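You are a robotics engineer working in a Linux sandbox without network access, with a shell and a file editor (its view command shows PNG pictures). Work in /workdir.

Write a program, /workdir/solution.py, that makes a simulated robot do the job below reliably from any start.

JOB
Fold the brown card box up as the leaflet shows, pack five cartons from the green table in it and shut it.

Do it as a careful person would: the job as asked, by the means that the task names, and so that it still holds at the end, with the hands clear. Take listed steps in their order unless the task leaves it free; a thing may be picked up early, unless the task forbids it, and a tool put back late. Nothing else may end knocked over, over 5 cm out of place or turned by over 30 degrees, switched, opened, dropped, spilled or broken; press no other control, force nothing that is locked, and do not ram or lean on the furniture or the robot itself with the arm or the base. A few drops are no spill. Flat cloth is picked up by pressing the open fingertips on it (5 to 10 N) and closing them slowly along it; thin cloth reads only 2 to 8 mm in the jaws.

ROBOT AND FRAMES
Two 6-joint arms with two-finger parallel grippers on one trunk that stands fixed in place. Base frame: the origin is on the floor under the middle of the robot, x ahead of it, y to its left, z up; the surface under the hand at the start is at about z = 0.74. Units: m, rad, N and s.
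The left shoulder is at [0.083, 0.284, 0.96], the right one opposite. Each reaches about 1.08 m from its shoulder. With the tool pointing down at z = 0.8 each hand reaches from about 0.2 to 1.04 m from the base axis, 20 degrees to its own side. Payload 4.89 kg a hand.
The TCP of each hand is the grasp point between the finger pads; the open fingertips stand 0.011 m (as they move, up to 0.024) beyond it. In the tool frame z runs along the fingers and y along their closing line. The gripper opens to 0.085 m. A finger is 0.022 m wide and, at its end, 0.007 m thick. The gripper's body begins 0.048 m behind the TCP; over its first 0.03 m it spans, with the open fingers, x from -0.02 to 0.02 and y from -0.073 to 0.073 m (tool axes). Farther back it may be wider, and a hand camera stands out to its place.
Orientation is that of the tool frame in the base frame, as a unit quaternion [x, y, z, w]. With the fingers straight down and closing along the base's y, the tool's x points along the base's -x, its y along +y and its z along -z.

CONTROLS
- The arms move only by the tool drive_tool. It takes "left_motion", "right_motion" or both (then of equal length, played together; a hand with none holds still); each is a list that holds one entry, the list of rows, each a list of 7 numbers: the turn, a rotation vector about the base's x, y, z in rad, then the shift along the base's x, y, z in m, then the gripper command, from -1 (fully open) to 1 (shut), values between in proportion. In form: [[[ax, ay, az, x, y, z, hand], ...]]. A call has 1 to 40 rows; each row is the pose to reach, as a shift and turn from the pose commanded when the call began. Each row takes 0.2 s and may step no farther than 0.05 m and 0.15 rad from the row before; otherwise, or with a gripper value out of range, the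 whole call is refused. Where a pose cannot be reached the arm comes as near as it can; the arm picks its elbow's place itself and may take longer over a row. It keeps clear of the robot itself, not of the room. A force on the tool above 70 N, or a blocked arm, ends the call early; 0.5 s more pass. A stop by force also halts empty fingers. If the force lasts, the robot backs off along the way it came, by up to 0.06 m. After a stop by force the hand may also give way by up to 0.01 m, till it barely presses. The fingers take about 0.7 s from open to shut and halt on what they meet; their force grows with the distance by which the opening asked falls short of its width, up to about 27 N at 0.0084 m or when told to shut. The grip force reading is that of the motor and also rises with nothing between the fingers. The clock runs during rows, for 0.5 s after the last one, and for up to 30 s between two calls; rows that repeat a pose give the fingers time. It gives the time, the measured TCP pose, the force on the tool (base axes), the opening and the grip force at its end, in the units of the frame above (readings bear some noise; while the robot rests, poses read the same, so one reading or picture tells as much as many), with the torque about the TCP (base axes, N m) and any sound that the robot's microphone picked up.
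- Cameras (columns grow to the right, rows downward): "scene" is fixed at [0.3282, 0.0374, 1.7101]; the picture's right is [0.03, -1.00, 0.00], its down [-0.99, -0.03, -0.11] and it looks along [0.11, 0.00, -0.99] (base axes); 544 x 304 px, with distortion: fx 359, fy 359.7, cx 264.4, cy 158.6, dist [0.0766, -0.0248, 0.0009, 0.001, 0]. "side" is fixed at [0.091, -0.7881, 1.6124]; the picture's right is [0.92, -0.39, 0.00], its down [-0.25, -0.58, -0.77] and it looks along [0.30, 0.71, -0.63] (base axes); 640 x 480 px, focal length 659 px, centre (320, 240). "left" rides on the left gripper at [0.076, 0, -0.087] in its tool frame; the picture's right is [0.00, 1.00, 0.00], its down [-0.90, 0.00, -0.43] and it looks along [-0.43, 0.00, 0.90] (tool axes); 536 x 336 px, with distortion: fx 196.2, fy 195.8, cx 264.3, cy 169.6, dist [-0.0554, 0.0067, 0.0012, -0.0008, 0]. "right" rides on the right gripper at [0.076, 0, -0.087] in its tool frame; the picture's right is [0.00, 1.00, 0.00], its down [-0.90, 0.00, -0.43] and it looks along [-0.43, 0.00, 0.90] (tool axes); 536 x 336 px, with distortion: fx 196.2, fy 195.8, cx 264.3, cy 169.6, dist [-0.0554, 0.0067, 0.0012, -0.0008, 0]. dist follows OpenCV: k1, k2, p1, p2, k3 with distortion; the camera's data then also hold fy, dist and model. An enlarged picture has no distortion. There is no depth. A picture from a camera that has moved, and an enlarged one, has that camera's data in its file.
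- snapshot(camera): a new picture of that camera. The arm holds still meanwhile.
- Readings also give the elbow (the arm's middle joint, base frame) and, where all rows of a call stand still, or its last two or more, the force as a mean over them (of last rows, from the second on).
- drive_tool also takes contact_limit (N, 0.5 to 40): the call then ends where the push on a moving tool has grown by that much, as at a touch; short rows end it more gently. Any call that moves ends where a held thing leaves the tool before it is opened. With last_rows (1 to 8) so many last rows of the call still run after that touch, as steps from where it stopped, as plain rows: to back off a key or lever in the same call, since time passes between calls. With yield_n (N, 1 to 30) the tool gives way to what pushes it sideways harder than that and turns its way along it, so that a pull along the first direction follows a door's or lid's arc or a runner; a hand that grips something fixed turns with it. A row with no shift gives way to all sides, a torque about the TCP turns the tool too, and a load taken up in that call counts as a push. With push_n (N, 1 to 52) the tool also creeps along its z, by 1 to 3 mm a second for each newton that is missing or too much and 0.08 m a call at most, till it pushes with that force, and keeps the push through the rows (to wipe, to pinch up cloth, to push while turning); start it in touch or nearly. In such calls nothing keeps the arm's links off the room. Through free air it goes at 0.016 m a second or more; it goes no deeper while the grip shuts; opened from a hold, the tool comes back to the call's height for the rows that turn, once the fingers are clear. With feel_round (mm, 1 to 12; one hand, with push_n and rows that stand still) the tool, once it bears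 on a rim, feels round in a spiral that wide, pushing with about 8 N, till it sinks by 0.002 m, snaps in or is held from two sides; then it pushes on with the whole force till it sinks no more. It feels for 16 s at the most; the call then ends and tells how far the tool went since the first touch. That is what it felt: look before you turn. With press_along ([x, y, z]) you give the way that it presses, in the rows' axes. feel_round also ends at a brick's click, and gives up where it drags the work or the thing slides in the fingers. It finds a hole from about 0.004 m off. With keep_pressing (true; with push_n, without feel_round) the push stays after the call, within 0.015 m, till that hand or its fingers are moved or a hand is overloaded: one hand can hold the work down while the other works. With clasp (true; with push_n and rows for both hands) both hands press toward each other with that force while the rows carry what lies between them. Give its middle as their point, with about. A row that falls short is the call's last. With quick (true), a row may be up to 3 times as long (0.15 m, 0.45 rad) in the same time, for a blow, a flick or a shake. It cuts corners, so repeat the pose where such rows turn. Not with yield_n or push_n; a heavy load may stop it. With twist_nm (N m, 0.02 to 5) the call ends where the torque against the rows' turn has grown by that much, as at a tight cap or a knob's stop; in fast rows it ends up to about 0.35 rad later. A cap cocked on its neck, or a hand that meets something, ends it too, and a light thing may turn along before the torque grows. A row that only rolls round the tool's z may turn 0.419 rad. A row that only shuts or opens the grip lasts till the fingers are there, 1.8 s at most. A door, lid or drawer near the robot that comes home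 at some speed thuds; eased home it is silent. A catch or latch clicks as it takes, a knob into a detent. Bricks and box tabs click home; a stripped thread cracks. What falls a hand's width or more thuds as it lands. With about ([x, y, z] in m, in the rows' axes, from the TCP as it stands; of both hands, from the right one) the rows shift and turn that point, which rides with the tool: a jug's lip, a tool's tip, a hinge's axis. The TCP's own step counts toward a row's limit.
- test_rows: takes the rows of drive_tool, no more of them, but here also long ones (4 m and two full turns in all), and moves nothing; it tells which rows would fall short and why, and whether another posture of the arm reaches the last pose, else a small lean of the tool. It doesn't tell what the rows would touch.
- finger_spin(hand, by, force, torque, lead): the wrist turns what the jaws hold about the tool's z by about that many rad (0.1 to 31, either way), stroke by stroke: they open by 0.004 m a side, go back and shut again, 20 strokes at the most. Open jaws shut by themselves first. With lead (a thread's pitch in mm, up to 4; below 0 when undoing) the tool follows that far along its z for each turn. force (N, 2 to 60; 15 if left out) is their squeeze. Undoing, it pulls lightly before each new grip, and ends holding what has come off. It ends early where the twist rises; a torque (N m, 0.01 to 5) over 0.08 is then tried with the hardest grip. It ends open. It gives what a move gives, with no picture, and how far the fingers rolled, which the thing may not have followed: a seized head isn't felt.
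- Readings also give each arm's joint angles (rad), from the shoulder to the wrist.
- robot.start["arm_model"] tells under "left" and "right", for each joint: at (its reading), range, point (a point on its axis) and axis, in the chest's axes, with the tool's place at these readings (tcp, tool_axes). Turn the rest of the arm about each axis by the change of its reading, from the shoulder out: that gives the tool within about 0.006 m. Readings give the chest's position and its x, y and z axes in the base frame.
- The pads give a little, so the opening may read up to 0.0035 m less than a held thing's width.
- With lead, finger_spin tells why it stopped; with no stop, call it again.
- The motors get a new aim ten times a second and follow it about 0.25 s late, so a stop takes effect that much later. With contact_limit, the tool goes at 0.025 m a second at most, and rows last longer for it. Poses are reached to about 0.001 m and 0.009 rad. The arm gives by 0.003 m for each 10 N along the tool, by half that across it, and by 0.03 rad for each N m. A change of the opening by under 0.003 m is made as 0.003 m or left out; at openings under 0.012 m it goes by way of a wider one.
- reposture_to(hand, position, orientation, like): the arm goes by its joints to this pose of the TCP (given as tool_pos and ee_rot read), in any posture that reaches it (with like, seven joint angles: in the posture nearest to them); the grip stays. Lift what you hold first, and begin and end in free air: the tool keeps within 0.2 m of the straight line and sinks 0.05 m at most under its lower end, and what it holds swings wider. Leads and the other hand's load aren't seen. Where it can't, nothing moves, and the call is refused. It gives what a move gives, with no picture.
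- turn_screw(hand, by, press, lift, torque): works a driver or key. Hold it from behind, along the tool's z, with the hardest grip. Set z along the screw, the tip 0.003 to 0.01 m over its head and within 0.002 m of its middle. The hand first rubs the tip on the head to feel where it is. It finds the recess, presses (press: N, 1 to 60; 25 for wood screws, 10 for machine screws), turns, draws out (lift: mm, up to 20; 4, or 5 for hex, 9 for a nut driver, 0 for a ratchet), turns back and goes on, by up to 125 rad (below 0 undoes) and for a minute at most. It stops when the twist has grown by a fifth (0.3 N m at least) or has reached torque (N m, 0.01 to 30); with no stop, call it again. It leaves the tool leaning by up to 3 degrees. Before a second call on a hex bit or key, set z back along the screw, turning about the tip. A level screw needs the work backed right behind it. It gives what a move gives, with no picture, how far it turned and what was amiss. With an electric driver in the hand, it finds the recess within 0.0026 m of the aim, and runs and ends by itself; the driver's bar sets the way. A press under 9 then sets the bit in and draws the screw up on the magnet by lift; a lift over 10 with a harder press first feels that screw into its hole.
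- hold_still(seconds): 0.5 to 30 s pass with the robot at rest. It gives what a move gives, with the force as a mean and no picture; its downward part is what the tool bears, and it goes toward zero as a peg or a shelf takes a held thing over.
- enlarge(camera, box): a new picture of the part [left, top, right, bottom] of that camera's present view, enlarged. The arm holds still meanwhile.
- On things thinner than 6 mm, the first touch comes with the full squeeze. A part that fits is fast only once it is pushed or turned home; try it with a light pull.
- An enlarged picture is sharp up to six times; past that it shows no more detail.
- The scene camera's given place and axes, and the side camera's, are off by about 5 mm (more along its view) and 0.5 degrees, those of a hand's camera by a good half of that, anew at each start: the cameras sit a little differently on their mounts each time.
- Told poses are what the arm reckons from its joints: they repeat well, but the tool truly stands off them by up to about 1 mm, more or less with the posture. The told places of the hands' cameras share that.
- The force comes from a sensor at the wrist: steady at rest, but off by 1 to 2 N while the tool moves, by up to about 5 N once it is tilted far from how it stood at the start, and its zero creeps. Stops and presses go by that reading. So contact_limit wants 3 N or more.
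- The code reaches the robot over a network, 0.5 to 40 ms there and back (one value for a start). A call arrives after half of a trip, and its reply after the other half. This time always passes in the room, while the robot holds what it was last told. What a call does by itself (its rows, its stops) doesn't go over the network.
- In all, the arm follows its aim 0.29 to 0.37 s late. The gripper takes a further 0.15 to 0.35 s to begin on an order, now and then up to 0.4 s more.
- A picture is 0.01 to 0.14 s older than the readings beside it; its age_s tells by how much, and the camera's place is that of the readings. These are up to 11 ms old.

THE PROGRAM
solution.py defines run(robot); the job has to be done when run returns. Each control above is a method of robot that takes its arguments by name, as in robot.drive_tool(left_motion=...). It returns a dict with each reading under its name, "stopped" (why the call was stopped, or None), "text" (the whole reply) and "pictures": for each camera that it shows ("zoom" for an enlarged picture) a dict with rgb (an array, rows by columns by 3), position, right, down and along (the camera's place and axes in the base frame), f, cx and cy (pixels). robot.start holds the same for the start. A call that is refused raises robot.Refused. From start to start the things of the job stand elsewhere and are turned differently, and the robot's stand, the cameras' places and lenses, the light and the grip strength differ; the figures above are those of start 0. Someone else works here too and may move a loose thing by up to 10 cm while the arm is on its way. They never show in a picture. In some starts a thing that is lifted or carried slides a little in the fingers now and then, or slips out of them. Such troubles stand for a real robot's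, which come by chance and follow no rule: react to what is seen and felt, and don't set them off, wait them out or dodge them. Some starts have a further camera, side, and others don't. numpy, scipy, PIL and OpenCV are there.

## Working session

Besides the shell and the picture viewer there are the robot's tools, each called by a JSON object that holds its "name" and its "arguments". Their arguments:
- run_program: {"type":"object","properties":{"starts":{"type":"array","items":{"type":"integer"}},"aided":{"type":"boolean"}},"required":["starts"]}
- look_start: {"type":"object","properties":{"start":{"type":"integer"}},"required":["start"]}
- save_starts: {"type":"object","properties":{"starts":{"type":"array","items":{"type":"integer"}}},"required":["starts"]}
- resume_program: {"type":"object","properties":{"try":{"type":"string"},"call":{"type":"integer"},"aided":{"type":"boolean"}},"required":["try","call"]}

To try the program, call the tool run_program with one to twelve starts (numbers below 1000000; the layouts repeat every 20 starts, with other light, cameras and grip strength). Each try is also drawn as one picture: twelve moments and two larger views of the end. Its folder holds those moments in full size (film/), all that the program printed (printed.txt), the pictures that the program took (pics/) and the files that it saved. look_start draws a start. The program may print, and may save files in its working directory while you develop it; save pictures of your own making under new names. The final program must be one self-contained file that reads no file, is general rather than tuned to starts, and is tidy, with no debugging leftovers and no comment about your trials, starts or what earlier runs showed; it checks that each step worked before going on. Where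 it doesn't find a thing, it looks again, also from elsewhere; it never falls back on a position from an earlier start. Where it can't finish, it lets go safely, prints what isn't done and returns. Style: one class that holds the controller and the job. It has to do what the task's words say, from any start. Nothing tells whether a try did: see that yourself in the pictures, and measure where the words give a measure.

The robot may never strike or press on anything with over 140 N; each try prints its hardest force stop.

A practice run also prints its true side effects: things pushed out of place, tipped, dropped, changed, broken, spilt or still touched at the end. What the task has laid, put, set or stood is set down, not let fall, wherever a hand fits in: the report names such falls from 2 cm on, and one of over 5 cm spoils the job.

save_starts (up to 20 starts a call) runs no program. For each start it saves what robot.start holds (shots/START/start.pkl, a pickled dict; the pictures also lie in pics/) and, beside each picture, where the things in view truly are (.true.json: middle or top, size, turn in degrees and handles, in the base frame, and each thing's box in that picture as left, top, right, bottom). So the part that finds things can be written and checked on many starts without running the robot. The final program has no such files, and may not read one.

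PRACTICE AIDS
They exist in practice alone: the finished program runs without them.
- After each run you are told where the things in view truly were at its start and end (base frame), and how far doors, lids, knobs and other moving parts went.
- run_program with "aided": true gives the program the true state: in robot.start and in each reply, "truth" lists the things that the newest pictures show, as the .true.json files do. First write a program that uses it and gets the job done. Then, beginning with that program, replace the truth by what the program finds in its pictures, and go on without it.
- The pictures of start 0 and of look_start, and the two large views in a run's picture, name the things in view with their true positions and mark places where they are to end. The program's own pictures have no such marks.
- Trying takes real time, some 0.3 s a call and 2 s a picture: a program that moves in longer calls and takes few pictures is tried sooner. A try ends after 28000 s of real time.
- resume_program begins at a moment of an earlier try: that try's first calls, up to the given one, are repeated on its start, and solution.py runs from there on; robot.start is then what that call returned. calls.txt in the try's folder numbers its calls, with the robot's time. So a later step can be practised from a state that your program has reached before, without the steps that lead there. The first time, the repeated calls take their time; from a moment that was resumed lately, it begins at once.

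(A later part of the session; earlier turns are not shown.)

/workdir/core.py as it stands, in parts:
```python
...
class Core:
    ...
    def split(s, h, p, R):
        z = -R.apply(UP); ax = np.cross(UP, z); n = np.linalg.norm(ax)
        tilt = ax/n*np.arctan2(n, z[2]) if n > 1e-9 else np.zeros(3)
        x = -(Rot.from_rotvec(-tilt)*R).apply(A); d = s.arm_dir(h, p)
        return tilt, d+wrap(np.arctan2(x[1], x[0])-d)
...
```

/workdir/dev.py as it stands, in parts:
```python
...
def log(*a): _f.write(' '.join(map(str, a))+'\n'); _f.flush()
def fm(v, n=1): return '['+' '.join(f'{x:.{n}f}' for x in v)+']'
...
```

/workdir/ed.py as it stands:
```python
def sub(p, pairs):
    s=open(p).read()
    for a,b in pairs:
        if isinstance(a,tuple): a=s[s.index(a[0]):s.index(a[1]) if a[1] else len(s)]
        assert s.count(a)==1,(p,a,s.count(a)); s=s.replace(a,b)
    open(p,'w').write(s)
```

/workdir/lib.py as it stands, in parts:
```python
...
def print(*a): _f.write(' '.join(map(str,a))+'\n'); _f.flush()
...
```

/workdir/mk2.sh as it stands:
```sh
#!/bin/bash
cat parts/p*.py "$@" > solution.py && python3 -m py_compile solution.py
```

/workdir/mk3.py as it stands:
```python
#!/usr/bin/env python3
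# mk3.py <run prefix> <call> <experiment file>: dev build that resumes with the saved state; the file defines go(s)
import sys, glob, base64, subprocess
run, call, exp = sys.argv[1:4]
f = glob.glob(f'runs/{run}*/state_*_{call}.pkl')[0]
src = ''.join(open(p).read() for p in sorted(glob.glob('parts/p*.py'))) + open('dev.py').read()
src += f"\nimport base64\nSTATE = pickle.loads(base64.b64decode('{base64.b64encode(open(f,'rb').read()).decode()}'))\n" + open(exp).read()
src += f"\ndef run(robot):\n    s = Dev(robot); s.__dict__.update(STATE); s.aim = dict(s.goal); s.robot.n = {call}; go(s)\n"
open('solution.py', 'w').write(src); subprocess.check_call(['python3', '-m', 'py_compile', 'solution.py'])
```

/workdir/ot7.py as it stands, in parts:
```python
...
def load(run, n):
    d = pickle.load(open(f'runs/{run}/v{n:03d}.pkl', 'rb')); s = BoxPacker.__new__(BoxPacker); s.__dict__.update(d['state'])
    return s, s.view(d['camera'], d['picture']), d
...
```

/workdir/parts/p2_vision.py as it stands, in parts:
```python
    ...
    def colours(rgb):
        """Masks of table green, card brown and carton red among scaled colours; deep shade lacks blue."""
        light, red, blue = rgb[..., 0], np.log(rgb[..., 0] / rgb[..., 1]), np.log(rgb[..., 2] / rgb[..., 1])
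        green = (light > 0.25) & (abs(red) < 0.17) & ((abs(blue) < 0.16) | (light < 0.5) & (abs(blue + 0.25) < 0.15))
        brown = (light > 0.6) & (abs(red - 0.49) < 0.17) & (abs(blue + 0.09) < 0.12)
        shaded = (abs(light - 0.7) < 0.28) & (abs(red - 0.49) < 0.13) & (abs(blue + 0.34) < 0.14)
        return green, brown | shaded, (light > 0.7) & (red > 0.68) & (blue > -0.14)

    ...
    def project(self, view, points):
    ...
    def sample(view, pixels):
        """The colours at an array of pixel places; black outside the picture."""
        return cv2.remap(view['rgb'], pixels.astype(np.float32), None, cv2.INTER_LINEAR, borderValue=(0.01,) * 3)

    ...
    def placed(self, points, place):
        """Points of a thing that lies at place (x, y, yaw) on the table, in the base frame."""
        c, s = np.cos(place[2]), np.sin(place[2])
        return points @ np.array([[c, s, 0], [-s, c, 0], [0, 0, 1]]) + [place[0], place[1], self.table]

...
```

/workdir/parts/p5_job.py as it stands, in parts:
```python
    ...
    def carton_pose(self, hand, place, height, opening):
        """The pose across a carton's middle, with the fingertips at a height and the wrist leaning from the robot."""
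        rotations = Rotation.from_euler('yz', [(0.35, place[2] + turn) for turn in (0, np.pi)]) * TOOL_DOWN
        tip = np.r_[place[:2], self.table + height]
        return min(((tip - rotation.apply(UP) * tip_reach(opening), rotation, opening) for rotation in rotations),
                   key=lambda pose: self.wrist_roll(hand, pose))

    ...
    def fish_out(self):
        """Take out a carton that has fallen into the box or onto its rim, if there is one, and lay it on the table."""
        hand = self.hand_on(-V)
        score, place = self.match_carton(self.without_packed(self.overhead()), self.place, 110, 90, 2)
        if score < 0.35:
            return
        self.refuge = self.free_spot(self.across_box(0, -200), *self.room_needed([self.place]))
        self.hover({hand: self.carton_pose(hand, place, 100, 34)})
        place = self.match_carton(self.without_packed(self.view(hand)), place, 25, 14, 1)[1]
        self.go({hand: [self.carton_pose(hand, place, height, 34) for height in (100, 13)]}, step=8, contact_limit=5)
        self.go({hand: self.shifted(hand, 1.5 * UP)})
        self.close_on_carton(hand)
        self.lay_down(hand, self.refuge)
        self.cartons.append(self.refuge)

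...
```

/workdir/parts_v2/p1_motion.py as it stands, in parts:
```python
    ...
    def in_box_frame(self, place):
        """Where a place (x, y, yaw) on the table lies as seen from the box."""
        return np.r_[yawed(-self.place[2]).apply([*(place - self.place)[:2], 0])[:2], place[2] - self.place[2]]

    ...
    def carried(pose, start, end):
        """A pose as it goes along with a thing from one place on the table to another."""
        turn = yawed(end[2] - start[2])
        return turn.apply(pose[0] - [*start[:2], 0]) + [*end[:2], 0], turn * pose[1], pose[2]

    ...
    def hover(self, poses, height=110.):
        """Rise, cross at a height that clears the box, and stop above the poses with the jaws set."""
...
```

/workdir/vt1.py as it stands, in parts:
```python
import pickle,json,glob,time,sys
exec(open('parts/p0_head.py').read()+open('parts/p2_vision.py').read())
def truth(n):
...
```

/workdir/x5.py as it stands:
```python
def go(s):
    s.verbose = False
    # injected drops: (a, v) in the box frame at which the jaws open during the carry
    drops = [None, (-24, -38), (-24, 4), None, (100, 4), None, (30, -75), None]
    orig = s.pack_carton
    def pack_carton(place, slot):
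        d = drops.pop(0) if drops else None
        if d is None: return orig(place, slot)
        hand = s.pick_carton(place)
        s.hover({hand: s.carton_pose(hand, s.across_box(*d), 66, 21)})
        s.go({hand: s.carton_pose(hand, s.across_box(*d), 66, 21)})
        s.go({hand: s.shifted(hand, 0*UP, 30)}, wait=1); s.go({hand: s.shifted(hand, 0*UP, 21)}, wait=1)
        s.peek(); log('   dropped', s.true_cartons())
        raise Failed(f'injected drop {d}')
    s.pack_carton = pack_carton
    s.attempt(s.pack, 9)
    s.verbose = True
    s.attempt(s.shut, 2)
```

```bash
cd /workdir; for f in runs/03[3-9]*/log.txt runs/04[0-2]*/log.txt runs/05[045]*/log.txt; do grep -H -E "FAILED|left the tool" $f | cut -c6-150; done | sed 's/log.txt//' | awk '{k=$1; n[k]++; if (n[k]<=2) print}' | cut -c1-150 | head -24; python3 ot7.py 055_start34:38 055_start34:56
```

```text
035_start14/:!! FAILED the box has moved
035_start14/:!! FAILED the box has moved
035_start2/:!! FAILED the box has moved
035_start2/:!! FAILED the box has moved
037_start0/:!! FAILED the carton has moved
037_start0/:!! FAILED the carton has moved
037_start13/:!! FAILED the carton has moved
037_start13/:!! FAILED the carton has moved
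038_start23/:#347 t=883 shut_lid:925 |l [-0 -62 92] e[-0.2 -31.9 -0.1] F[0 -0 -1] w0.0 STOP stopped in row 5 (right hand): the held thing 
038_start23/:!! FAILED the lid does not stay shut
038_start23/:!! FAILED the box has moved
038_start23/:#390 t=974 shut_lid:924 |l [-0 -51 56] e[-0.1 -0.4 4.3] F[-0 -3 -1] w0.0 |r [-1 27 56] e[-0.8 1.7 3.3] F[2 1 1] w67.9 STOP st
038_start26/:!! FAILED a pose is out of reach
038_start26/:!! FAILED a pose is out of reach
038_start27/:!! FAILED the lid does not stay shut
038_start27/:!! FAILED the box has moved
038_start35/:!! FAILED the views of the blank disagree
038_start35/:!! FAILED the views of the blank disagree
038_start36/:#362 t=932 shut_lid:925 |r [0 -62 83] e[0.3 -32.3 -8.9] F[-0 0 0] w0.0 STOP stopped in row 4 (left hand): the held thing left
038_start36/:!! FAILED the box has moved
038_start36/:!! FAILED the box has moved
050_start22/:!! FAILED the lid stands ajar
050_start22/:!! FAILED a hand met something on its way down
050_start24/:!! FAILED the lid stands ajar
055_start34:38 0.65 225 ['approach', 'tip_box', 'lid_panels']
055_start34:56 0.74 159 ['pack_carton', 'pack', 'attempt']
```

View /workdir/m1.png

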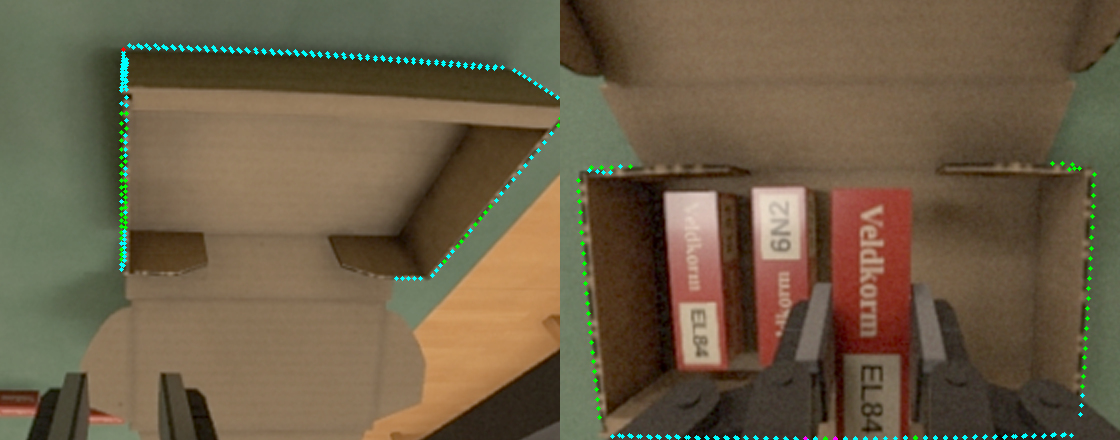

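```bash
cd /workdir && python3 - <<'EOF'
from ot7 import *
for f in sorted(glob.glob('runs/05[045]*/v*.pkl')):
    run, n = f.split('/')[1], int(f[-7:-4])
    if not 35 <= n <= 40: continue
    s,v,d=load(run,n)
    if d['by'][:2] != ['approach','tip_box'] or s.fold.get('floor'): continue
    P = np.mgrid[-80:81:8, -56:-55, 6:40:6].T.reshape(1,-1,3).astype(float); Q = np.mgrid[-80:81:8, -61:-60, 0:1].T.reshape(1,-1,3).astype(float)
    o = []
    for X in (P, Q):
        c = s.sample(v, s.project(v, s.placed(X, s.place)))[0]; c = c[c[:,0] > 0.02]
        F = np.c_[c[:,0], np.log(c[:,0]/c[:,1]), np.log(c[:,2]/c[:,1])]; o.append(' '.join(f'{a:.2f}..{b:.2f}' for a, b in np.percentile(F, [10, 90], axis=0).T))
    print(run[-2:], 'wall', o[0], '| table', o[1])
EOF
```

```text
21 wall 0.62..0.90 0.41..0.53 -0.33..-0.15 | table 0.68..0.76 -0.01..0.07 -0.00..0.07
22 wall 0.94..1.31 0.43..0.50 -0.17..-0.12 | table 0.94..0.99 0.01..0.05 0.03..0.07
24 wall 0.77..0.96 0.43..0.49 -0.26..-0.17 | table 0.70..0.76 -0.00..0.03 0.01..0.05
25 wall 0.73..1.01 0.41..0.47 -0.22..-0.14 | table 0.84..0.93 -0.00..0.04 0.03..0.06
29 wall 0.77..1.10 0.36..0.48 -0.24..-0.13 | table 0.70..0.77 0.01..0.07 -0.02..0.05
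30 wall 0.44..0.67 0.25..0.45 -0.43..-0.26 | table 0.80..0.86 0.02..0.03 0.05..0.08
31 wall 0.81..1.09 0.40..0.48 -0.20..-0.10 | table 0.83..0.91 0.02..0.06 0.01..0.07
32 wall 0.94..1.24 0.42..0.48 -0.18..-0.12 | table 0.76..0.82 0.01..0.05 0.01..0.05
34 wall 0.34..0.58 0.38..0.50 -0.73..-0.55 | table 0.70..0.75 0.00..0.05 0.02..0.06
37 wall 0.60..0.87 0.26..0.49 -0.30..-0.13 | table 0.80..0.86 0.01..0.04 0.03..0.05
38 wall 0.43..0.63 0.28..0.48 -0.65..-0.34 | table 0.79..0.86 0.01..0.06 0.04..0.09
39 wall 0.83..1.23 0.25..0.52 -0.25..-0.05 | table 0.89..0.98 0.01..0.06 0.00..0.07
40 wall 0.76..1.10 0.40..0.49 -0.24..-0.13 | table 0.86..0.93 0.01..0.05 0.03..0.07
53 wall 0.85..1.21 0.32..0.47 -0.18..-0.08 | table 0.99..1.07 0.02..0.04 0.04..0.06
```

```bash
cd /workdir && cat > /tmp/e.py <<'EOF'
import ed
ed.sub('parts/p2_vision.py', [
("shaded = (abs(light - 0.7) < 0.28) & (abs(red - 0.49) < 0.13) & (abs(blue + 0.34) < 0.14)", "shaded = (abs(light - 0.7) < 0.4) & (abs(red - 0.45) < 0.17) & (abs(blue + 0.5) < 0.3)"),
])
EOF
PYTHONPATH=. python3 /tmp/e.py && python3 ot8.py 054 055 | cut -c1-110; python3 ot9.py 050 054 055 042 | head
```

```text
approach/drag_box            n= 10 share 0.84(34:26) 0.85(39:24) err [1.4 1.6] false 0.16/39 0.13/68
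approach/feel_table          n= 10 share 0.92(37:10) 0.95(34:10) err [1.  1.2] false 0.03/87 0.01/86
approach/fold_back           n= 20 share 0.92(53:34) 0.94(39:33) err [1.6 1.6] false 0.07/58 0.06/56
approach/fold_ears           n= 40 share 0.77(37:26) 0.85(40:28) err [1.9 2.6] false 0.19/37 0.18/39
approach/fold_front          n= 20 share 0.82(38:32) 0.84(34:32) err [1.5 3.8] false 0.40/9 0.34/8
approach/fold_panel          n=100 share 0.61(32:19) 0.71(39:18) err [2.5 2.8] false 0.39/73 0.29/64
approach/push_back_up        n= 20 share 0.92(34:65) 0.92(37:63) err [1.6 3.3] false 0.25/63 0.04/90
approach/tip_box             n= 21 share 0.96(34:38) 0.97(38:38) err [2.1 2.4] false 0.10/70 0.04/83
overhead/back                n= 10 share 0.95(37:35) 0.95(29:36) err [1.2 1.1] false 0.01/45 0.01/46
overhead/ears                n= 10 share 0.97(32:30) 0.97(34:31) err [1.2 1.9] false 0.07/30 0.06/44
overhead/front               n= 10 share 0.95(53:33) 0.95(37:32) err [1.4 1.6] false 0.09/36 0.09/44
overhead/inspect_lid         n= 10 share 0.96(39:68) 0.96(29:69) err [1.  1.3] false 0.01/91 0.01/91
overhead/lid_panels          n= 10 share 0.94(38:46) 0.95(31:46) err [2.2 1. ] false 0.03/42 0.02/75
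overhead/sides               n= 10 share 0.92(39:20) 0.93(53:21) err [1.4 1. ] false 0.15/55 0.09/59
overhead/take_stock          n=  1 share 0.96(30:42) err [0.1 0.6] false 0.00/71 0.00/73
overhead/tip_box             n= 20 share 0.95(37:46) 0.95(31:48) err [1.5 1.1] false 0.03/67 0.03/61
pack_carton/pack             n= 50 share 0.80(34:56) 0.83(38:56) err [2.3 1.6] false 0.21/66 0.12/53
308
```

```bash
cd /workdir && python3 ot7.py 054_start32:19 055_start39:18; grep "fit v19\|fit v20 " runs/054_start32/log.txt | cut -c1-100
```

```text
054_start32:19 0.61 204 ['approach', 'fold_panel', 'fold_side']
055_start39:18 0.71 206 ['approach', 'fold_panel', 'fold_side']
   fit v20 ['r', 'l'] share 0.95 moved 1.8 err [0.3 -0.1] 0.30 tilt 0 rbe=-18 rfe=-18 rs=88 (0.2s)
```

View /workdir/m1.png

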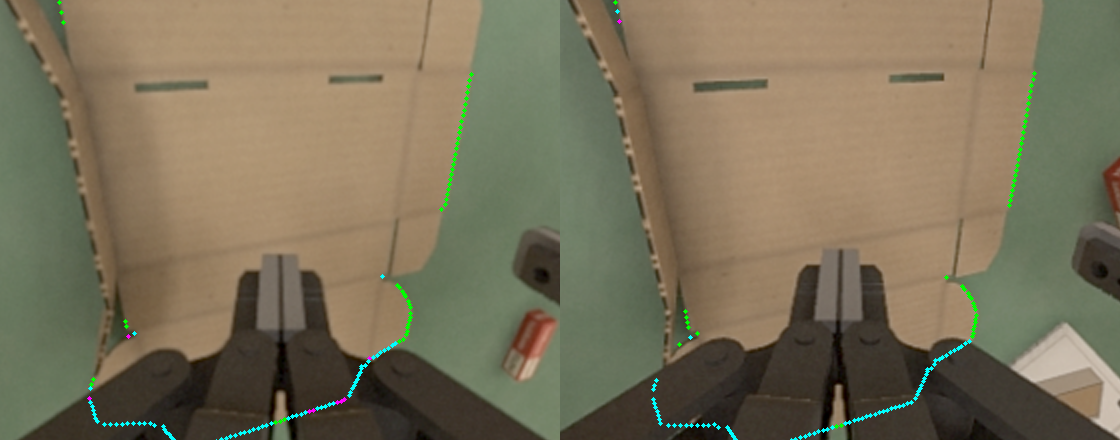

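```bash
cd /workdir && cat > x7.py <<'EOF'

class Chaos(Dev):
    verbose = False
    def __init__(s, robot):
        super().__init__(robot); s.rng = np.random.default_rng(int(abs(robot.start['right_tool_pos'][1])*1e4)); s.budget = 0; s.home = None
    def attempt(s, step, tries=6):
        s.budget = 2 if step.__name__ in ('pack', 'lid_panels') else 1
        return super().attempt(step, tries)
    def jolt(s, place):
        r, t = s.rng.uniform(35, 100), s.rng.uniform(0, 6.28); d = np.array([r*np.cos(t), r*np.sin(t), s.rng.normal(0, 0.12)])
        s.budget -= 1; log('!! JOLT', fm(d, 2), sys._getframe(2).f_code.co_name); return place+d
    def approach(s, poses, height=110.):
        if s.budget and s.rng.random() < 0.55:
            old = s.place; s.place = s.jolt(old); poses = {h: s.carried(p, old, s.place) for h, p in poses.items()}
            if s.work_place is not None:
                if s.home is None: s.home = s.work_place
                s.work_place = s.home+[s.rng.uniform(-30, 0), s.rng.uniform(-45, 45), s.rng.uniform(-0.1, 0.1)]
        return super().approach(poses, height)
    def pick_carton(s, place):
        if s.budget and s.rng.random() < 0.3: place = s.jolt(place)
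        return super().pick_carton(place)
def run(robot): Chaos(robot).run()
EOF
./mk2.sh dev.py x7.py
```

```text
(no output)
```

{"name": "run_program", "arguments": {"starts": [67,68,76,65], "aided": true}}

```text
start 67: the program ran to its end; ended at 1171 s after 477 calls; force stops 0; side effects: none; picture: runs/056_start67/film.png
truly, at the start (base frame, m): brown card box middle [0.44, -0.005, 0.741], turned -73.0 degrees; carton middle [0.547, -0.316, 0.751], turned -30.0 degrees; brown card box inside top [0.442, -0.005, 0.743], turned -73.0 degrees; carton middle [0.503, -0.174, 0.751], turned 10.0 degrees; carton middle [0.522, 0.318, 0.751], turned -35.0 degrees; carton middle [0.585, 0.201, 0.751], turned -29.0 degrees; carton middle [0.404, 0.208, 0.751], turned -35.0 degrees; box leaflet middle [0.763, -0.119, 0.873], turned -101.0 degrees; brown card box right lid wing middle [0.617, -0.065, 0.741], turned to 0.0 degrees (shut 90.0, open 0.0); brown card box right back ear middle [0.548, -0.097, 0.741], turned to 0.0 degrees (shut 90.0, open 0.0); brown card box left lid wing middle [0.555, 0.142, 0.741], turned to 0.0 degrees (shut 90.0, open 0.0); brown card box right side middle [0.474, -0.119, 0.741], turned to 0.0 degrees (shut 90.0, open 0.0); brown card box left back ear middle [0.48, 0.131, 0.741], turned to 0.0 degrees (shut 90.0, open 0.0); brown card box lid flap middle [0.648, 0.057, 0.741], turned to -0.0 degrees (shut 90.0, open 0.0); brown card box lid middle [0.583, 0.037, 0.741], turned to -0.0 degrees (shut 90.0, open 0.0)
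truly, at the end (base frame, m): brown card box middle [0.441, -0.084, 0.741], turned 3.0 degrees; carton middle [0.465, -0.078, 0.754], turned -87.0 degrees; brown card box inside top [0.441, -0.082, 0.743], turned 3.0 degrees; carton middle [0.379, -0.082, 0.754], turned -87.0 degrees; carton middle [0.504, -0.073, 0.754], turned 92.0 degrees; carton middle [0.403, -0.078, 0.754], turned 91.0 degrees; carton middle [0.427, -0.076, 0.754], turned -90.0 degrees; brown card box wall top middle [0.444, -0.135, 0.786], turned to 91.3 degrees (shut 90.0, open 0.0); brown card box front wall middle [0.444, -0.138, 0.764], turned to 89.3 degrees (shut 90.0, open 0.0); brown card box left front ear middle [0.376, -0.139, 0.764], turned to 89.6 degrees (shut 90.0, open 0.0); brown card box inner wall middle [0.444, -0.131, 0.764], turned to 87.8 degrees (shut 90.0, open 0.0); brown card box lid flap middle [0.443, -0.127, 0.766], turned to 85.5 degrees (shut 90.0, open 0.0); brown card box lid middle [0.441, -0.077, 0.785], turned to 94.1 degrees (shut 90.0, open 0.0); brown card box left side middle [0.345, -0.089, 0.764], turned to 90.2 degrees (shut 90.0, open 0.0); brown card box left lid wing middle [0.35, -0.083, 0.769], turned to 95.5 degrees (shut 90.0, open 0.0); brown card box right side middle [0.537, -0.078, 0.764], turned to 90.4 degrees (shut 90.0, open 0.0)
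truly, parts that move: brown card box right lid wing turns from 90 (shut) to 0 (open) degrees: 0 at the start, 0 to 162.1 on the way, 95.3 at the end; brown card box right back ear turns from 90 (shut) to 0 (open) degrees: 0 at the start, -36.7 to 150.4 on the way, 89.4 at the end; brown card box left lid wing turns from 90 (shut) to 0 (open) degrees: 0 at the start, 0 to 162.5 on the way, 95.5 at the end; brown card box right side turns from 90 (shut) to 0 (open) degrees: 0 at the start, 0 to 148.6 on the way, 90.4 at the end; brown card box left back ear turns from 90 (shut) to 0 (open) degrees: 0 at the start, -32.5 to 149.8 on the way, 89.4 at the end; brown card box lid flap turns from 90 (shut) to 0 (open) degrees: -0 at the start, -12 to 115.3 on the way, 85.5 at the end; brown card box lid turns from 90 (shut) to 0 (open) degrees: -0 at the start, -0.1 to 94.1 on the way, 94.1 at the end; brown card box right front ear turns from 90 (shut) to 0 (open) degrees: -0 at the start, -36.7 to 135.8 on the way, 89.6 at the end
The box is folded, packed and shut.

start 68: the program ran to its end; ended at 1363 s after 568 calls; force stops 0; side effects: none; picture: runs/056_start68/film.png
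truly, at the start (base frame, m): brown card box middle [0.507, 0.01, 0.741], turned 148.0 degrees; carton middle [0.633, -0.23, 0.751], turned 19.0 degrees; brown card box inside top [0.506, 0.008, 0.743], turned 148.0 degrees; carton middle [0.61, -0.388, 0.751], turned 32.0 degrees; carton middle [0.458, 0.203, 0.751], turned 20.0 degrees; carton middle [0.506, 0.27, 0.751], turned 3.0 degrees; carton middle [0.643, 0.176, 0.751], turned 35.0 degrees; box leaflet middle [0.843, -0.119, 0.873], turned -91.0 degrees; brown card box left back ear middle [0.568, -0.118, 0.741], turned to 0.0 degrees (shut 90.0, open 0.0); brown card box left lid wing middle [0.52, -0.176, 0.741], turned to 0.0 degrees (shut 90.0, open 0.0); brown card box left side middle [0.609, -0.053, 0.741], turned to 0.0 degrees (shut 90.0, open 0.0); brown card box inner wall middle [0.575, 0.119, 0.741], turned to -0.0 degrees (shut 90.0, open 0.0); brown card box right front ear middle [0.448, 0.14, 0.741], turned to -0.0 degrees (shut 90.0, open 0.0); brown card box wall top middle [0.561, 0.097, 0.741], turned to -0.0 degrees (shut 90.0, open 0.0); brown card box front wall middle [0.548, 0.075, 0.741], turned to -0.0 degrees (shut 90.0, open 0.0); brown card box left front ear middle [0.65, 0.015, 0.741], turned to -0.0 degrees (shut 90.0, open 0.0)
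truly, at the end (base frame, m): brown card box middle [0.474, 0.004, 0.741], turned 178.0 degrees; carton middle [0.54, -0.002, 0.754], turned 89.0 degrees; brown card box inside top [0.474, 0.002, 0.743], turned 178.0 degrees; carton middle [0.488, 0.0, 0.754], turned -91.0 degrees; carton middle [0.515, -0.001, 0.754], turned -87.0 degrees; carton middle [0.451, 0.001, 0.754], turned -93.0 degrees; carton middle [0.411, 0.003, 0.754], turned 88.0 degrees; brown card box wall top middle [0.476, 0.055, 0.787], turned to 86.5 degrees (shut 90.0, open 0.0); brown card box right front ear middle [0.409, 0.058, 0.764], turned to 89.6 degrees (shut 90.0, open 0.0); brown card box front wall middle [0.477, 0.059, 0.764], turned to 89.3 degrees (shut 90.0, open 0.0)
truly, parts that move: brown card box left back ear turns from 90 (shut) to 0 (open) degrees: 0 at the start, -35.6 to 150.2 on the way, 89.4 at the end; brown card box left lid wing turns from 90 (shut) to 0 (open) degrees: 0 at the start, 0 to 162.6 on the way, 95.9 at the end; brown card box left side turns from 90 (shut) to 0 (open) degrees: 0 at the start, 0 to 148.4 on the way, 90.5 at the end; brown card box inner wall turns from 90 (shut) to 0 (open) degrees: -0 at the start, -0 to 108.1 on the way, 92.6 at the end; brown card box right front ear turns from 90 (shut) to 0 (open) degrees: -0 at the start, -39.5 to 133.3 on the way, 89.6 at the end; brown card box wall top turns from 90 (shut) to 0 (open) degrees: -0 at the start, -0 to 98.7 on the way, 86.5 at the end; brown card box front wall turns from 90 (shut) to 0 (open) degrees: -0 at the start, -0.1 to 90.7 on the way, 89.3 at the end; brown card box left front ear turns from 90 (shut) to 0 (open) degrees: -0 at the start, -35.7 to 133.3 on the way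, 89.6 at the end
The box is folded, packed and shut.

start 76: the program ran to its end; ended at 1287 s after 532 calls; force stops 0; side effects: none; picture: runs/056_start76/film.png
truly, at the start (base frame, m): brown card box middle [0.567, 0.055, 0.741], turned -27.0 degrees; carton middle [0.63, 0.413, 0.751], turned -25.0 degrees; brown card box inside top [0.568, 0.057, 0.743], turned -27.0 degrees; carton middle [0.502, -0.203, 0.751], turned 31.0 degrees; carton middle [0.621, 0.338, 0.751], turned -16.0 degrees; carton middle [0.387, 0.256, 0.751], turned 10.0 degrees; carton middle [0.716, -0.099, 0.751], turned -6.0 degrees; brown card box left lid wing middle [0.539, 0.239, 0.741], turned to 0.0 degrees (shut 90.0, open 0.0); brown card box lid flap middle [0.665, 0.249, 0.741], turned to 0.0 degrees (shut 90.0, open 0.0); brown card box inner wall middle [0.509, -0.06, 0.741], turned to -0.0 degrees (shut 90.0, open 0.0); brown card box wall top middle [0.521, -0.037, 0.741], turned to -0.0 degrees (shut 90.0, open 0.0); brown card box right front ear middle [0.638, -0.07, 0.741], turned to -0.0 degrees (shut 90.0, open 0.0); brown card box front wall middle [0.532, -0.014, 0.741], turned to -0.0 degrees (shut 90.0, open 0.0); brown card box lid middle [0.635, 0.188, 0.741], turned to -0.0 degrees (shut 90.0, open 0.0); brown card box left back ear middle [0.496, 0.177, 0.741], turned to 0.0 degrees (shut 90.0, open 0.0); brown card box right side middle [0.674, 0.001, 0.741], turned to 0.0 degrees (shut 90.0, open 0.0)
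truly, at the end (base frame, m): brown card box middle [0.487, -0.054, 0.741], turned 3.0 degrees; carton middle [0.51, -0.051, 0.754], turned -87.0 degrees; brown card box inside top [0.487, -0.053, 0.743], turned 3.0 degrees; carton middle [0.55, -0.049, 0.754], turned -87.0 degrees; carton middle [0.423, -0.053, 0.754], turned 93.0 degrees; carton middle [0.472, -0.05, 0.754], turned 94.0 degrees; carton middle [0.448, -0.054, 0.754], turned -84.0 degrees; brown card box wall top middle [0.49, -0.106, 0.787], turned to 86.8 degrees (shut 90.0, open 0.0); brown card box left front ear middle [0.422, -0.109, 0.764], turned to 89.6 degrees (shut 90.0, open 0.0); brown card box front wall middle [0.49, -0.109, 0.764], turned to 89.3 degrees (shut 90.0, open 0.0); brown card box inner wall middle [0.489, -0.102, 0.765], turned to 92.3 degrees (shut 90.0, open 0.0); brown card box lid flap middle [0.489, -0.098, 0.766], turned to 85.7 degrees (shut 90.0, open 0.0); brown card box right front ear middle [0.557, -0.103, 0.764], turned to 89.6 degrees (shut 90.0, open 0.0); brown card box left side middle [0.391, -0.059, 0.764], turned to 90.5 degrees (shut 90.0, open 0.0); brown card box left lid wing middle [0.396, -0.054, 0.769], turned to 94.0 degrees (shut 90.0, open 0.0); brown card box lid middle [0.487, -0.047, 0.785], turned to 93.9 degrees (shut 90.0, open 0.0)
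truly, parts that move: brown card box left lid wing turns from 90 (shut) to 0 (open) degrees: 0 at the start, 0 to 159.8 on the way, 94 at the end; brown card box lid flap turns from 90 (shut) to 0 (open) degrees: 0 at the start, -11.3 to 114.6 on the way, 85.7 at the end; brown card box inner wall turns from 90 (shut) to 0 (open) degrees: -0 at the start, -0 to 108.2 on the way, 92.3 at the end; brown card box wall top turns from 90 (shut) to 0 (open) degrees: -0 at the start, -0 to 98.7 on the way, 86.8 at the end; brown card box right front ear turns from 90 (shut) to 0 (open) degrees: -0 at the start, -27.9 to 135.4 on the way, 89.6 at the end; brown card box front wall turns from 90 (shut) to 0 (open) degrees: -0 at the start, -0 to 90.8 on the way, 89.3 at the end; brown card box lid turns from 90 (shut) to 0 (open) degrees: -0 at the start, -0 to 93.9 on the way, 93.9 at the end; brown card box left back ear turns from 90 (shut) to 0 (open) degrees: 0 at the start, -35.1 to 151.2 on the way, 89.4 at the end
The box is folded, packed and shut.

start 65: the program ran to its end; ended at 1376 s after 565 calls; force stops 0; side effects: none; picture: runs/056_start65/film.png
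truly, at the start (base frame, m): brown card box middle [0.537, 0.034, 0.741], turned 97.0 degrees; carton middle [0.69, 0.302, 0.751], turned 21.0 degrees; brown card box inside top [0.535, 0.034, 0.743], turned 97.0 degrees; carton middle [0.483, 0.263, 0.751], turned 4.0 degrees; carton middle [0.492, -0.176, 0.751], turned 2.0 degrees; carton middle [0.703, 0.166, 0.751], turned -26.0 degrees; carton middle [0.658, -0.165, 0.751], turned 3.0 degrees; brown card box left front ear middle [0.63, -0.075, 0.741], turned to -0.0 degrees (shut 90.0, open 0.0); brown card box right front ear middle [0.602, 0.162, 0.741], turned to -0.0 degrees (shut 90.0, open 0.0); brown card box left side middle [0.551, -0.084, 0.741], turned to 0.0 degrees (shut 90.0, open 0.0); brown card box right side middle [0.523, 0.152, 0.741], turned to 0.0 degrees (shut 90.0, open 0.0); brown card box left back ear middle [0.475, -0.093, 0.741], turned to 0.0 degrees (shut 90.0, open 0.0); brown card box right back ear middle [0.447, 0.143, 0.741], turned to 0.0 degrees (shut 90.0, open 0.0); brown card box front wall middle [0.613, 0.043, 0.741], turned to -0.0 degrees (shut 90.0, open 0.0); brown card box wall top middle [0.639, 0.046, 0.741], turned to -0.0 degrees (shut 90.0, open 0.0); brown card box inner wall middle [0.664, 0.049, 0.741], turned to -0.0 degrees (shut 90.0, open 0.0)
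truly, at the end (base frame, m): brown card box middle [0.486, 0.049, 0.741], turned -174.0 degrees; carton middle [0.424, 0.038, 0.754], turned -84.0 degrees; brown card box inside top [0.486, 0.047, 0.743], turned -174.0 degrees; carton middle [0.463, 0.043, 0.754], turned 95.0 degrees; carton middle [0.55, 0.049, 0.754], turned -86.0 degrees; carton middle [0.525, 0.048, 0.754], turned 96.0 degrees; carton middle [0.502, 0.044, 0.754], turned -85.0 degrees; brown card box wall top middle [0.481, 0.1, 0.787], turned to 88.8 degrees (shut 90.0, open 0.0); brown card box front wall middle [0.481, 0.104, 0.764], turned to 89.3 degrees (shut 90.0, open 0.0); brown card box right front ear middle [0.414, 0.094, 0.764], turned to 89.6 degrees (shut 90.0, open 0.0); brown card box inner wall middle [0.481, 0.097, 0.765], turned to 90.3 degrees (shut 90.0, open 0.0); brown card box lid flap middle [0.482, 0.092, 0.766], turned to 85.7 degrees (shut 90.0, open 0.0); brown card box left front ear middle [0.549, 0.107, 0.764], turned to 89.6 degrees (shut 90.0, open 0.0)
truly, parts that move: brown card box left front ear turns from 90 (shut) to 0 (open) degrees: -0 at the start, -34 to 134.9 on the way, 89.6 at the end; brown card box right front ear turns from 90 (shut) to 0 (open) degrees: -0 at the start, -40.2 to 134 on the way, 89.6 at the end; brown card box left side turns from 90 (shut) to 0 (open) degrees: 0 at the start, 0 to 148 on the way, 90.4 at the end; brown card box right side turns from 90 (shut) to 0 (open) degrees: 0 at the start, 0 to 149.5 on the way, 90.1 at the end; brown card box left back ear turns from 90 (shut) to 0 (open) degrees: 0 at the start, -34 to 149.4 on the way, 89.4 at the end; brown card box right back ear turns from 90 (shut) to 0 (open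) degrees: 0 at the start, -40.1 to 150.9 on the way, 89.4 at the end; brown card box front wall turns from 90 (shut) to 0 (open) degrees: -0 at the start, -0 to 90.7 on the way, 89.3 at the end; brown card box wall top turns from 90 (shut) to 0 (open) degrees: -0 at the start, -0 to 98.7 on the way, 88.8 at the end
The box is folded, packed and shut.
```

```bash
cd /workdir && for d in runs/056*; do echo $d; grep -E "^==|^!!" $d/log.txt | sed 's/ at call.*//; s/!! //; s/FAILED //; s/\[.*\] //' | cut -c1-60 | tr '\n' ';'; echo; done
```

```text
runs/056_start65
== calibrate;JOLT feel_table;the box has moved;== arrange;== sides;JOLT fold_panel;the box has moved;== arrange;JOLT drag_box;the box has moved;== ears;JOLT fold_ears;the box has moved;== front;== back;JOLT fold_back;the box has moved;== lid_panels;JOLT fold_panel;the box has moved;JOLT drag_box;the box has moved;== pack;JOLT pack_carton;the carton has moved;== shut;JOLT push_back_up;the box has moved;
runs/056_start67
== calibrate;== arrange;JOLT clear_away;the carton has moved;== sides;== arrange;JOLT drag_box;the box has moved;== ears;== front;== back;JOLT fold_back;the box has moved;== lid_panels;JOLT tip_box;the box has moved;JOLT tip_box;the box has moved;== pack;JOLT pack_carton;the carton has moved;== shut;
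runs/056_start68
== calibrate;JOLT feel_table;the box has moved;== arrange;JOLT clear_away;the carton has moved;== sides;JOLT fold_panel;the box has moved;== arrange;== ears;JOLT fold_ears;the box has moved;== front;JOLT fold_front;the box has moved;== back;JOLT fold_back;the box has moved;== lid_panels;JOLT tip_box;the box has moved;JOLT fold_panel;the box has moved;== pack;JOLT pack_carton;the carton has moved;JOLT pack_carton;the carton has moved;== shut;
runs/056_start76
== calibrate;== arrange;== sides;== arrange;JOLT drag_box;the box has moved;== ears;JOLT fold_ears;the box has moved;== front;JOLT fold_front;the box has moved;== back;== lid_panels;JOLT fold_panel;the box has moved;JOLT fold_panel;the box has moved;== pack;JOLT pack_carton;the carton has moved;JOLT pack_carton;the carton has moved;== shut;
```

```bash
cd /workdir; grep "== pack" runs/055_start34/log.txt; sed -i 's/drops = .*/drops = [None, (-24, 4), None, (100, 4), None, (30, -75), None, (38, 4), None]/; s/0\*UP, 30)}, wait=1)/0*UP, 36)}, wait=1.6)/' x5.py; C=$(grep "== pack" runs/055_start34/log.txt | awk '{print $5}'); ./mk3.py 055_start34 $C x5.py
```

```text
== pack at call 303
```

{"name": "resume_program", "arguments": {"try": "055_start34", "call": 303, "aided": true}}

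```text
start 34: the program crashed; ended at 1279 s after 234 calls; force stops 0; side effects: carton was let fall 4 cm into its place; picture: runs/057_start34/film.png
truly, at the start (base frame, m): brown card box middle [0.545, -0.071, 0.741], turned -86.0 degrees; carton middle [0.485, 0.217, 0.751], turned -31.0 degrees; brown card box inside top [0.546, -0.071, 0.743], turned -86.0 degrees; carton middle [0.656, 0.24, 0.751], turned -30.0 degrees; carton middle [0.602, -0.372, 0.751], turned -33.0 degrees; carton middle [0.624, -0.258, 0.751], turned 27.0 degrees; carton middle [0.653, 0.136, 0.751], turned -16.0 degrees; brown card box right back ear middle [0.629, -0.185, 0.741], turned to 0.0 degrees (shut 90.0, open 0.0); brown card box right side middle [0.552, -0.19, 0.741], turned to 0.0 degrees (shut 90.0, open 0.0); brown card box right lid wing middle [0.703, -0.169, 0.741], turned to 0.0 degrees (shut 90.0, open 0.0); brown card box right front ear middle [0.473, -0.195, 0.741], turned to -0.0 degrees (shut 90.0, open 0.0); brown card box left back ear middle [0.613, 0.052, 0.741], turned to 0.0 degrees (shut 90.0, open 0.0); brown card box left lid wing middle [0.689, 0.046, 0.741], turned to 0.0 degrees (shut 90.0, open 0.0); brown card box back wall middle [0.622, -0.066, 0.741], turned to -0.0 degrees (shut 90.0, open 0.0); brown card box lid middle [0.694, -0.062, 0.741], turned to -0.0 degrees (shut 90.0, open 0.0); brown card box left side middle [0.537, 0.047, 0.741], turned to 0.0 degrees (shut 90.0, open 0.0)
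truly, at the end (base frame, m): brown card box middle [0.527, -0.042, 0.741], turned 0.0 degrees; carton middle [0.489, -0.037, 0.754], turned 88.0 degrees; brown card box inside top [0.527, -0.04, 0.743], turned 0.0 degrees; carton middle [0.512, -0.038, 0.754], turned -92.0 degrees; carton middle [0.581, -0.039, 0.754], turned -89.0 degrees; carton middle [0.465, -0.038, 0.754], turned -90.0 degrees; carton middle [0.551, -0.037, 0.754], turned 89.0 degrees; brown card box right side middle [0.623, -0.043, 0.764], turned to 90.1 degrees (shut 90.0, open 0.0); brown card box right back ear middle [0.598, 0.01, 0.764], turned to 87.6 degrees (shut 90.0, open 0.0); brown card box wall top middle [0.526, -0.093, 0.787], turned to 87.3 degrees (shut 90.0, open 0.0); brown card box inner wall middle [0.526, -0.09, 0.765], turned to 91.7 degrees (shut 90.0, open 0.0); brown card box back wall middle [0.527, 0.029, 0.757], turned to 43.9 degrees (shut 90.0, open 0.0); brown card box front wall middle [0.526, -0.097, 0.764], turned to 89.4 degrees (shut 90.0, open 0.0); brown card box right lid wing middle [0.618, 0.071, 0.82], turned to 95.8 degrees (shut 90.0, open 0.0); brown card box lid middle [0.528, 0.081, 0.807], turned to -0.0 degrees (shut 90.0, open 0.0); brown card box left back ear middle [0.456, 0.011, 0.764], turned to 87.6 degrees (shut 90.0, open 0.0)
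truly, parts that move: brown card box right back ear turns from 90 (shut) to 0 (open) degrees: 0 at the start, -40.9 to 150.1 on the way, 87.6 at the end; brown card box right side turns from 90 (shut) to 0 (open) degrees: 0 at the start, 0 to 149.6 on the way, 90.1 at the end; brown card box right lid wing turns from 90 (shut) to 0 (open) degrees: 0 at the start, 0 to 161 on the way, 95.8 at the end; brown card box right front ear turns from 90 (shut) to 0 (open) degrees: -0 at the start, -40.9 to 133.7 on the way, 89.6 at the end; brown card box left back ear turns from 90 (shut) to 0 (open) degrees: 0 at the start, -38.2 to 150.1 on the way, 87.6 at the end; brown card box left lid wing turns from 90 (shut) to 0 (open) degrees: 0 at the start, 0 to 162 on the way, 96.4 at the end; brown card box back wall turns from 90 (shut) to 0 (open) degrees: -0 at the start, -0 to 90.6 on the way, 43.9 at the end; brown card box lid turns from 90 (shut) to 0 (open) degrees: -0 at the start, -0 to 11.2 on the way, -0 at the end
Traceback (most recent call last):
  File "solution.py", line 1465, in run
    s = Dev(robot); s.__dict__.update(STATE); s.aim = dict(s.goal); s.robot.n = 303; go(s)
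                                                                                     ~~^^^
  File "solution.py", line 1460, in go
    s.attempt(s.pack, 9)
    ~~~~~~~~~^^^^^^^^^^^
  File "solution.py", line 1437, in attempt
    return super().attempt(step, tries)
           ~~~~~~~~~~~~~~~^^^^^^^^^^^^^
  File "solution.py", line 1252, in attempt
    raise reason
  File "solution.py", line 1249, in attempt
    return step()
  File "solution.py", line 1163, in pack
    self.fish_out()
    ~~~~~~~~~~~~~^^
  File "solution.py", line 1118, in fish_out
    self.close_on_carton(hand)
    ~~~~~~~~~~~~~~~~~~~~^^^^^^
  File "solution.py", line 1037, in close_on_carton
    raise Failed('the fingers missed the carton')
<run_path>.Failed: the fingers missed the carton
```

```bash
cd /workdir && grep -vE "fit v|measure|peek|  cartons|shift v" runs/057*/log.txt | sed 's/ box \[.*//; s/STOP stopped in row/STOP/' | cut -c1-135 | head -60
```

```text
== pack at call 303
   carton v1 score 0.80 at [772 260] moved [0.0 0.0] err [-2.0 0.0] 0 z 0.751 tilt 0
   carton v4 score 0.77 at [645 -308] moved [1.0 0.0] err [0.0 0.0] 1 z 0.751 tilt 0
   dropped [-22 5 14 89 0] [140 323 11 0 0] [-71 338 11 0 0] [-61 4 14 89 0] [70 -330 11 -33 0]
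!! FAILED injected drop (-24, 4)
   true cartons [-22 5 14 89 0] [140 322 11 0 0] [-71 338 11 0 0] [-61 4 14 89 0] [69 -330 11 -33 0]
   carton v9 score 0.56 at [509 -36] moved [-24.0 6.0] err [0.8 1.8] 1 z 0.754 tilt 0
   carton v10 score 0.44 at [510 -37] moved [1.0 -1.0] err [-0.2 0.8] 1 z 0.754 tilt 0
#342 t=887 fish_out:1116 |r [-22 5 22] e[1.0 0.6 8.9] F[0 -1 1] w34.0 STOP 19 (right hand): the force on the tool changed by as much as
#347 t=901 set_down:1054<lay_down |r [-0 -254 22] e[-0.8 -0.3 11.5] F[-0 0 0] w22.8 STOP 19 (right hand): the force on the tool changed
   carton v11 score 0.77 at [531 -296] moved [-1.0 0.0] err [0.0 0.0] 0 z 0.751 tilt 0
   carton v14 score 0.78 at [672 280] moved [0.0 0.0] err [-1.0 -0.0] -2 z 0.751 tilt 0
   dropped [-24 5 14 89 0] [104 0 57 89 19] [-67 337 11 0 0] [-62 3 14 -90 0] [78 -330 11 -33 0]
!! FAILED injected drop (100, 4)
#374 t=958 set_down:1054<lay_down |l [137 323 24] e[0.1 -0.0 13.4] F[-2 -3 1] w24.1 STOP 19 (left hand): the force on the tool changed 
   true cartons [-24 5 14 89 0] [146 316 11 -2 0] [-66 337 11 0 0] [-62 4 14 -90 0] [76 -330 11 -33 0]
   carton v19 score 0.80 at [673 275] moved [1.0 1.0] err [-1.0 1.0] 0 z 0.751 tilt 0
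   carton v22 score 0.82 at [603 -372] moved [-1.0 -2.0] err [0.8 0.6] -1 z 0.751 tilt 0
   dropped [-38 4 14 88 0] [0 4 14 89 0] [-67 337 11 0 0] [-62 3 14 -90 0] [30 -80 38 89 48]
!! FAILED injected drop (30, -75)
#412 t=1036 set_down:1054<lay_down |r [78 -331 64] e[-0.1 -0.6 54.1] F[-1 1 -1] w22.8 STOP 9 (right hand): the force on the tool change
   true cartons [-38 5 14 88 0] [0 4 14 89 0] [-66 337 11 0 0] [-62 4 14 -90 0] [82 -334 11 -34 0]
   carton v27 score 0.82 at [607 -375] moved [-3.0 3.0] err [-1.4 0.3] 0 z 0.751 tilt 0
   carton v30 score 0.78 at [461 297] moved [1.0 -1.0] err [-1.0 1.0] 2 z 0.751 tilt 0
   dropped [-38 5 14 88 0] [-15 4 14 88 0] [54 3 14 -89 90] [-62 3 14 -90 0] [24 5 14 89 0]
!! FAILED injected drop (38, 4)
   true cartons [-38 5 14 88 0] [-15 4 14 88 0] [54 3 14 -89 90] [-62 4 14 -90 0] [24 5 14 89 0]
   carton v35 score 0.54 at [583 -39] moved [56.0 2.0] err [-0.3 -2.4] -2 z 0.754 tilt 90
   carton v36 score 0.47 at [581 -39] moved [-2.0 0.0] err [-0.3 -0.4] -2 z 0.754 tilt 90
#463 t=1135 fish_out:1116 |r [55 2 30] e[0.8 -0.2 16.6] F[-0 -0 0] w34.0 STOP 18 (right hand): the force on the tool changed by as much
!! FAILED the fingers missed the carton
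   true cartons [-38 5 14 88 0] [-15 4 14 88 0] [54 3 14 -89 90] [-62 4 14 -90 0] [24 5 14 89 0]
   carton v41 score 0.56 at [583 -40] moved [56.0 2.0] err [-0.7 -1.9] -2 z 0.754 tilt 90
   carton v42 score 0.46 at [581 -40] moved [-2.0 0.0] err [-0.7 0.1] -2 z 0.754 tilt 90
#481 t=1170 fish_out:1116 |r [54 3 29] e[-0.3 0.1 16.4] F[-0 -0 1] w34.0 STOP 18 (right hand): the force on the tool changed by as much
!! FAILED the fingers missed the carton
   true cartons [-38 5 14 88 0] [-15 4 14 88 0] [54 3 14 -89 90] [-62 4 14 -90 0] [24 5 14 89 0]
   carton v47 score 0.57 at [583 -40] moved [56.0 2.0] err [-0.7 -2.3] -2 z 0.754 tilt 90
   carton v48 score 0.49 at [581 -40] moved [-2.0 0.0] err [-0.7 -0.3] -2 z 0.754 tilt 90
#499 t=1206 fish_out:1116 |r [54 2 29] e[0.2 -0.2 16.3] F[0 -0 1] w34.0 STOP 19 (right hand): the force on the tool changed by as much 
!! FAILED the fingers missed the carton
   true cartons [-38 5 14 88 0] [-15 4 14 88 0] [54 3 14 -89 90] [-62 4 14 -90 0] [24 5 14 89 0]
   carton v53 score 0.54 at [583 -40] moved [56.0 2.0] err [-0.8 -2.4] -2 z 0.754 tilt 90
   carton v54 score 0.48 at [581 -40] moved [-2.0 0.0] err [-0.8 -0.4] -2 z 0.754 tilt 90
#517 t=1241 fish_out:1116 |r [54 3 29] e[0.6 0.7 16.3] F[0 -0 1] w34.0 STOP 19 (right hand): the force on the tool changed by as much a
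!! FAILED the fingers missed the carton
   true cartons [-38 5 14 88 0] [-15 4 14 88 0] [54 3 14 -89 90] [-62 4 14 -90 0] [24 5 14 89 0]
   carton v59 score 0.56 at [585 -40] moved [58.0 2.0] err [-0.8 -4.2] -2 z 0.754 tilt 90
   carton v60 score 0.48 at [581 -40] moved [-4.0 0.0] err [-0.8 -0.2] -2 z 0.754 tilt 90
#535 t=1276 fish_out:1116 |r [54 3 29] e[0.5 0.2 16.2] F[0 -0 0] w34.0 STOP 18 (right hand): the force on the tool changed by as much a
!! FAILED the fingers missed the carton
```

```bash
cd /workdir && cat > /tmp/e.py <<'EOF'
import ed
ed.sub('parts/p5_job.py', [
("""        self.hover({hand: self.carton_pose(hand, place, 100, 34)})
""", """        beside = any(20 < abs(self.in_box_frame(place)[0] - a) < 35 for _, a in self.packed)
        opening = 26 if beside else 34
        self.hover({hand: self.carton_pose(hand, place, 100, opening)})
"""),
("self.go({hand: [self.carton_pose(hand, place, height, 34) for height in (100, 13)]}, step=8, contact_limit=5)",
 "self.go({hand: [self.carton_pose(hand, place, z, opening) for z in (100, 13)]}, step=8, contact_limit=6)"),
])
EOF
PYTHONPATH=. python3 /tmp/e.py; sed -i 's/drops = \[None.*/drops = [None, None, (-8, 4), None, (-10, 8), None, (38, 4), None]/; s/^    s.attempt(s.pack, 9)/    try: s.attempt(s.pack, 7)\n    except Failed: return/' x5.py; ./mk3.py 055_start34 303 x5.py
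```

```text
(no output)
```

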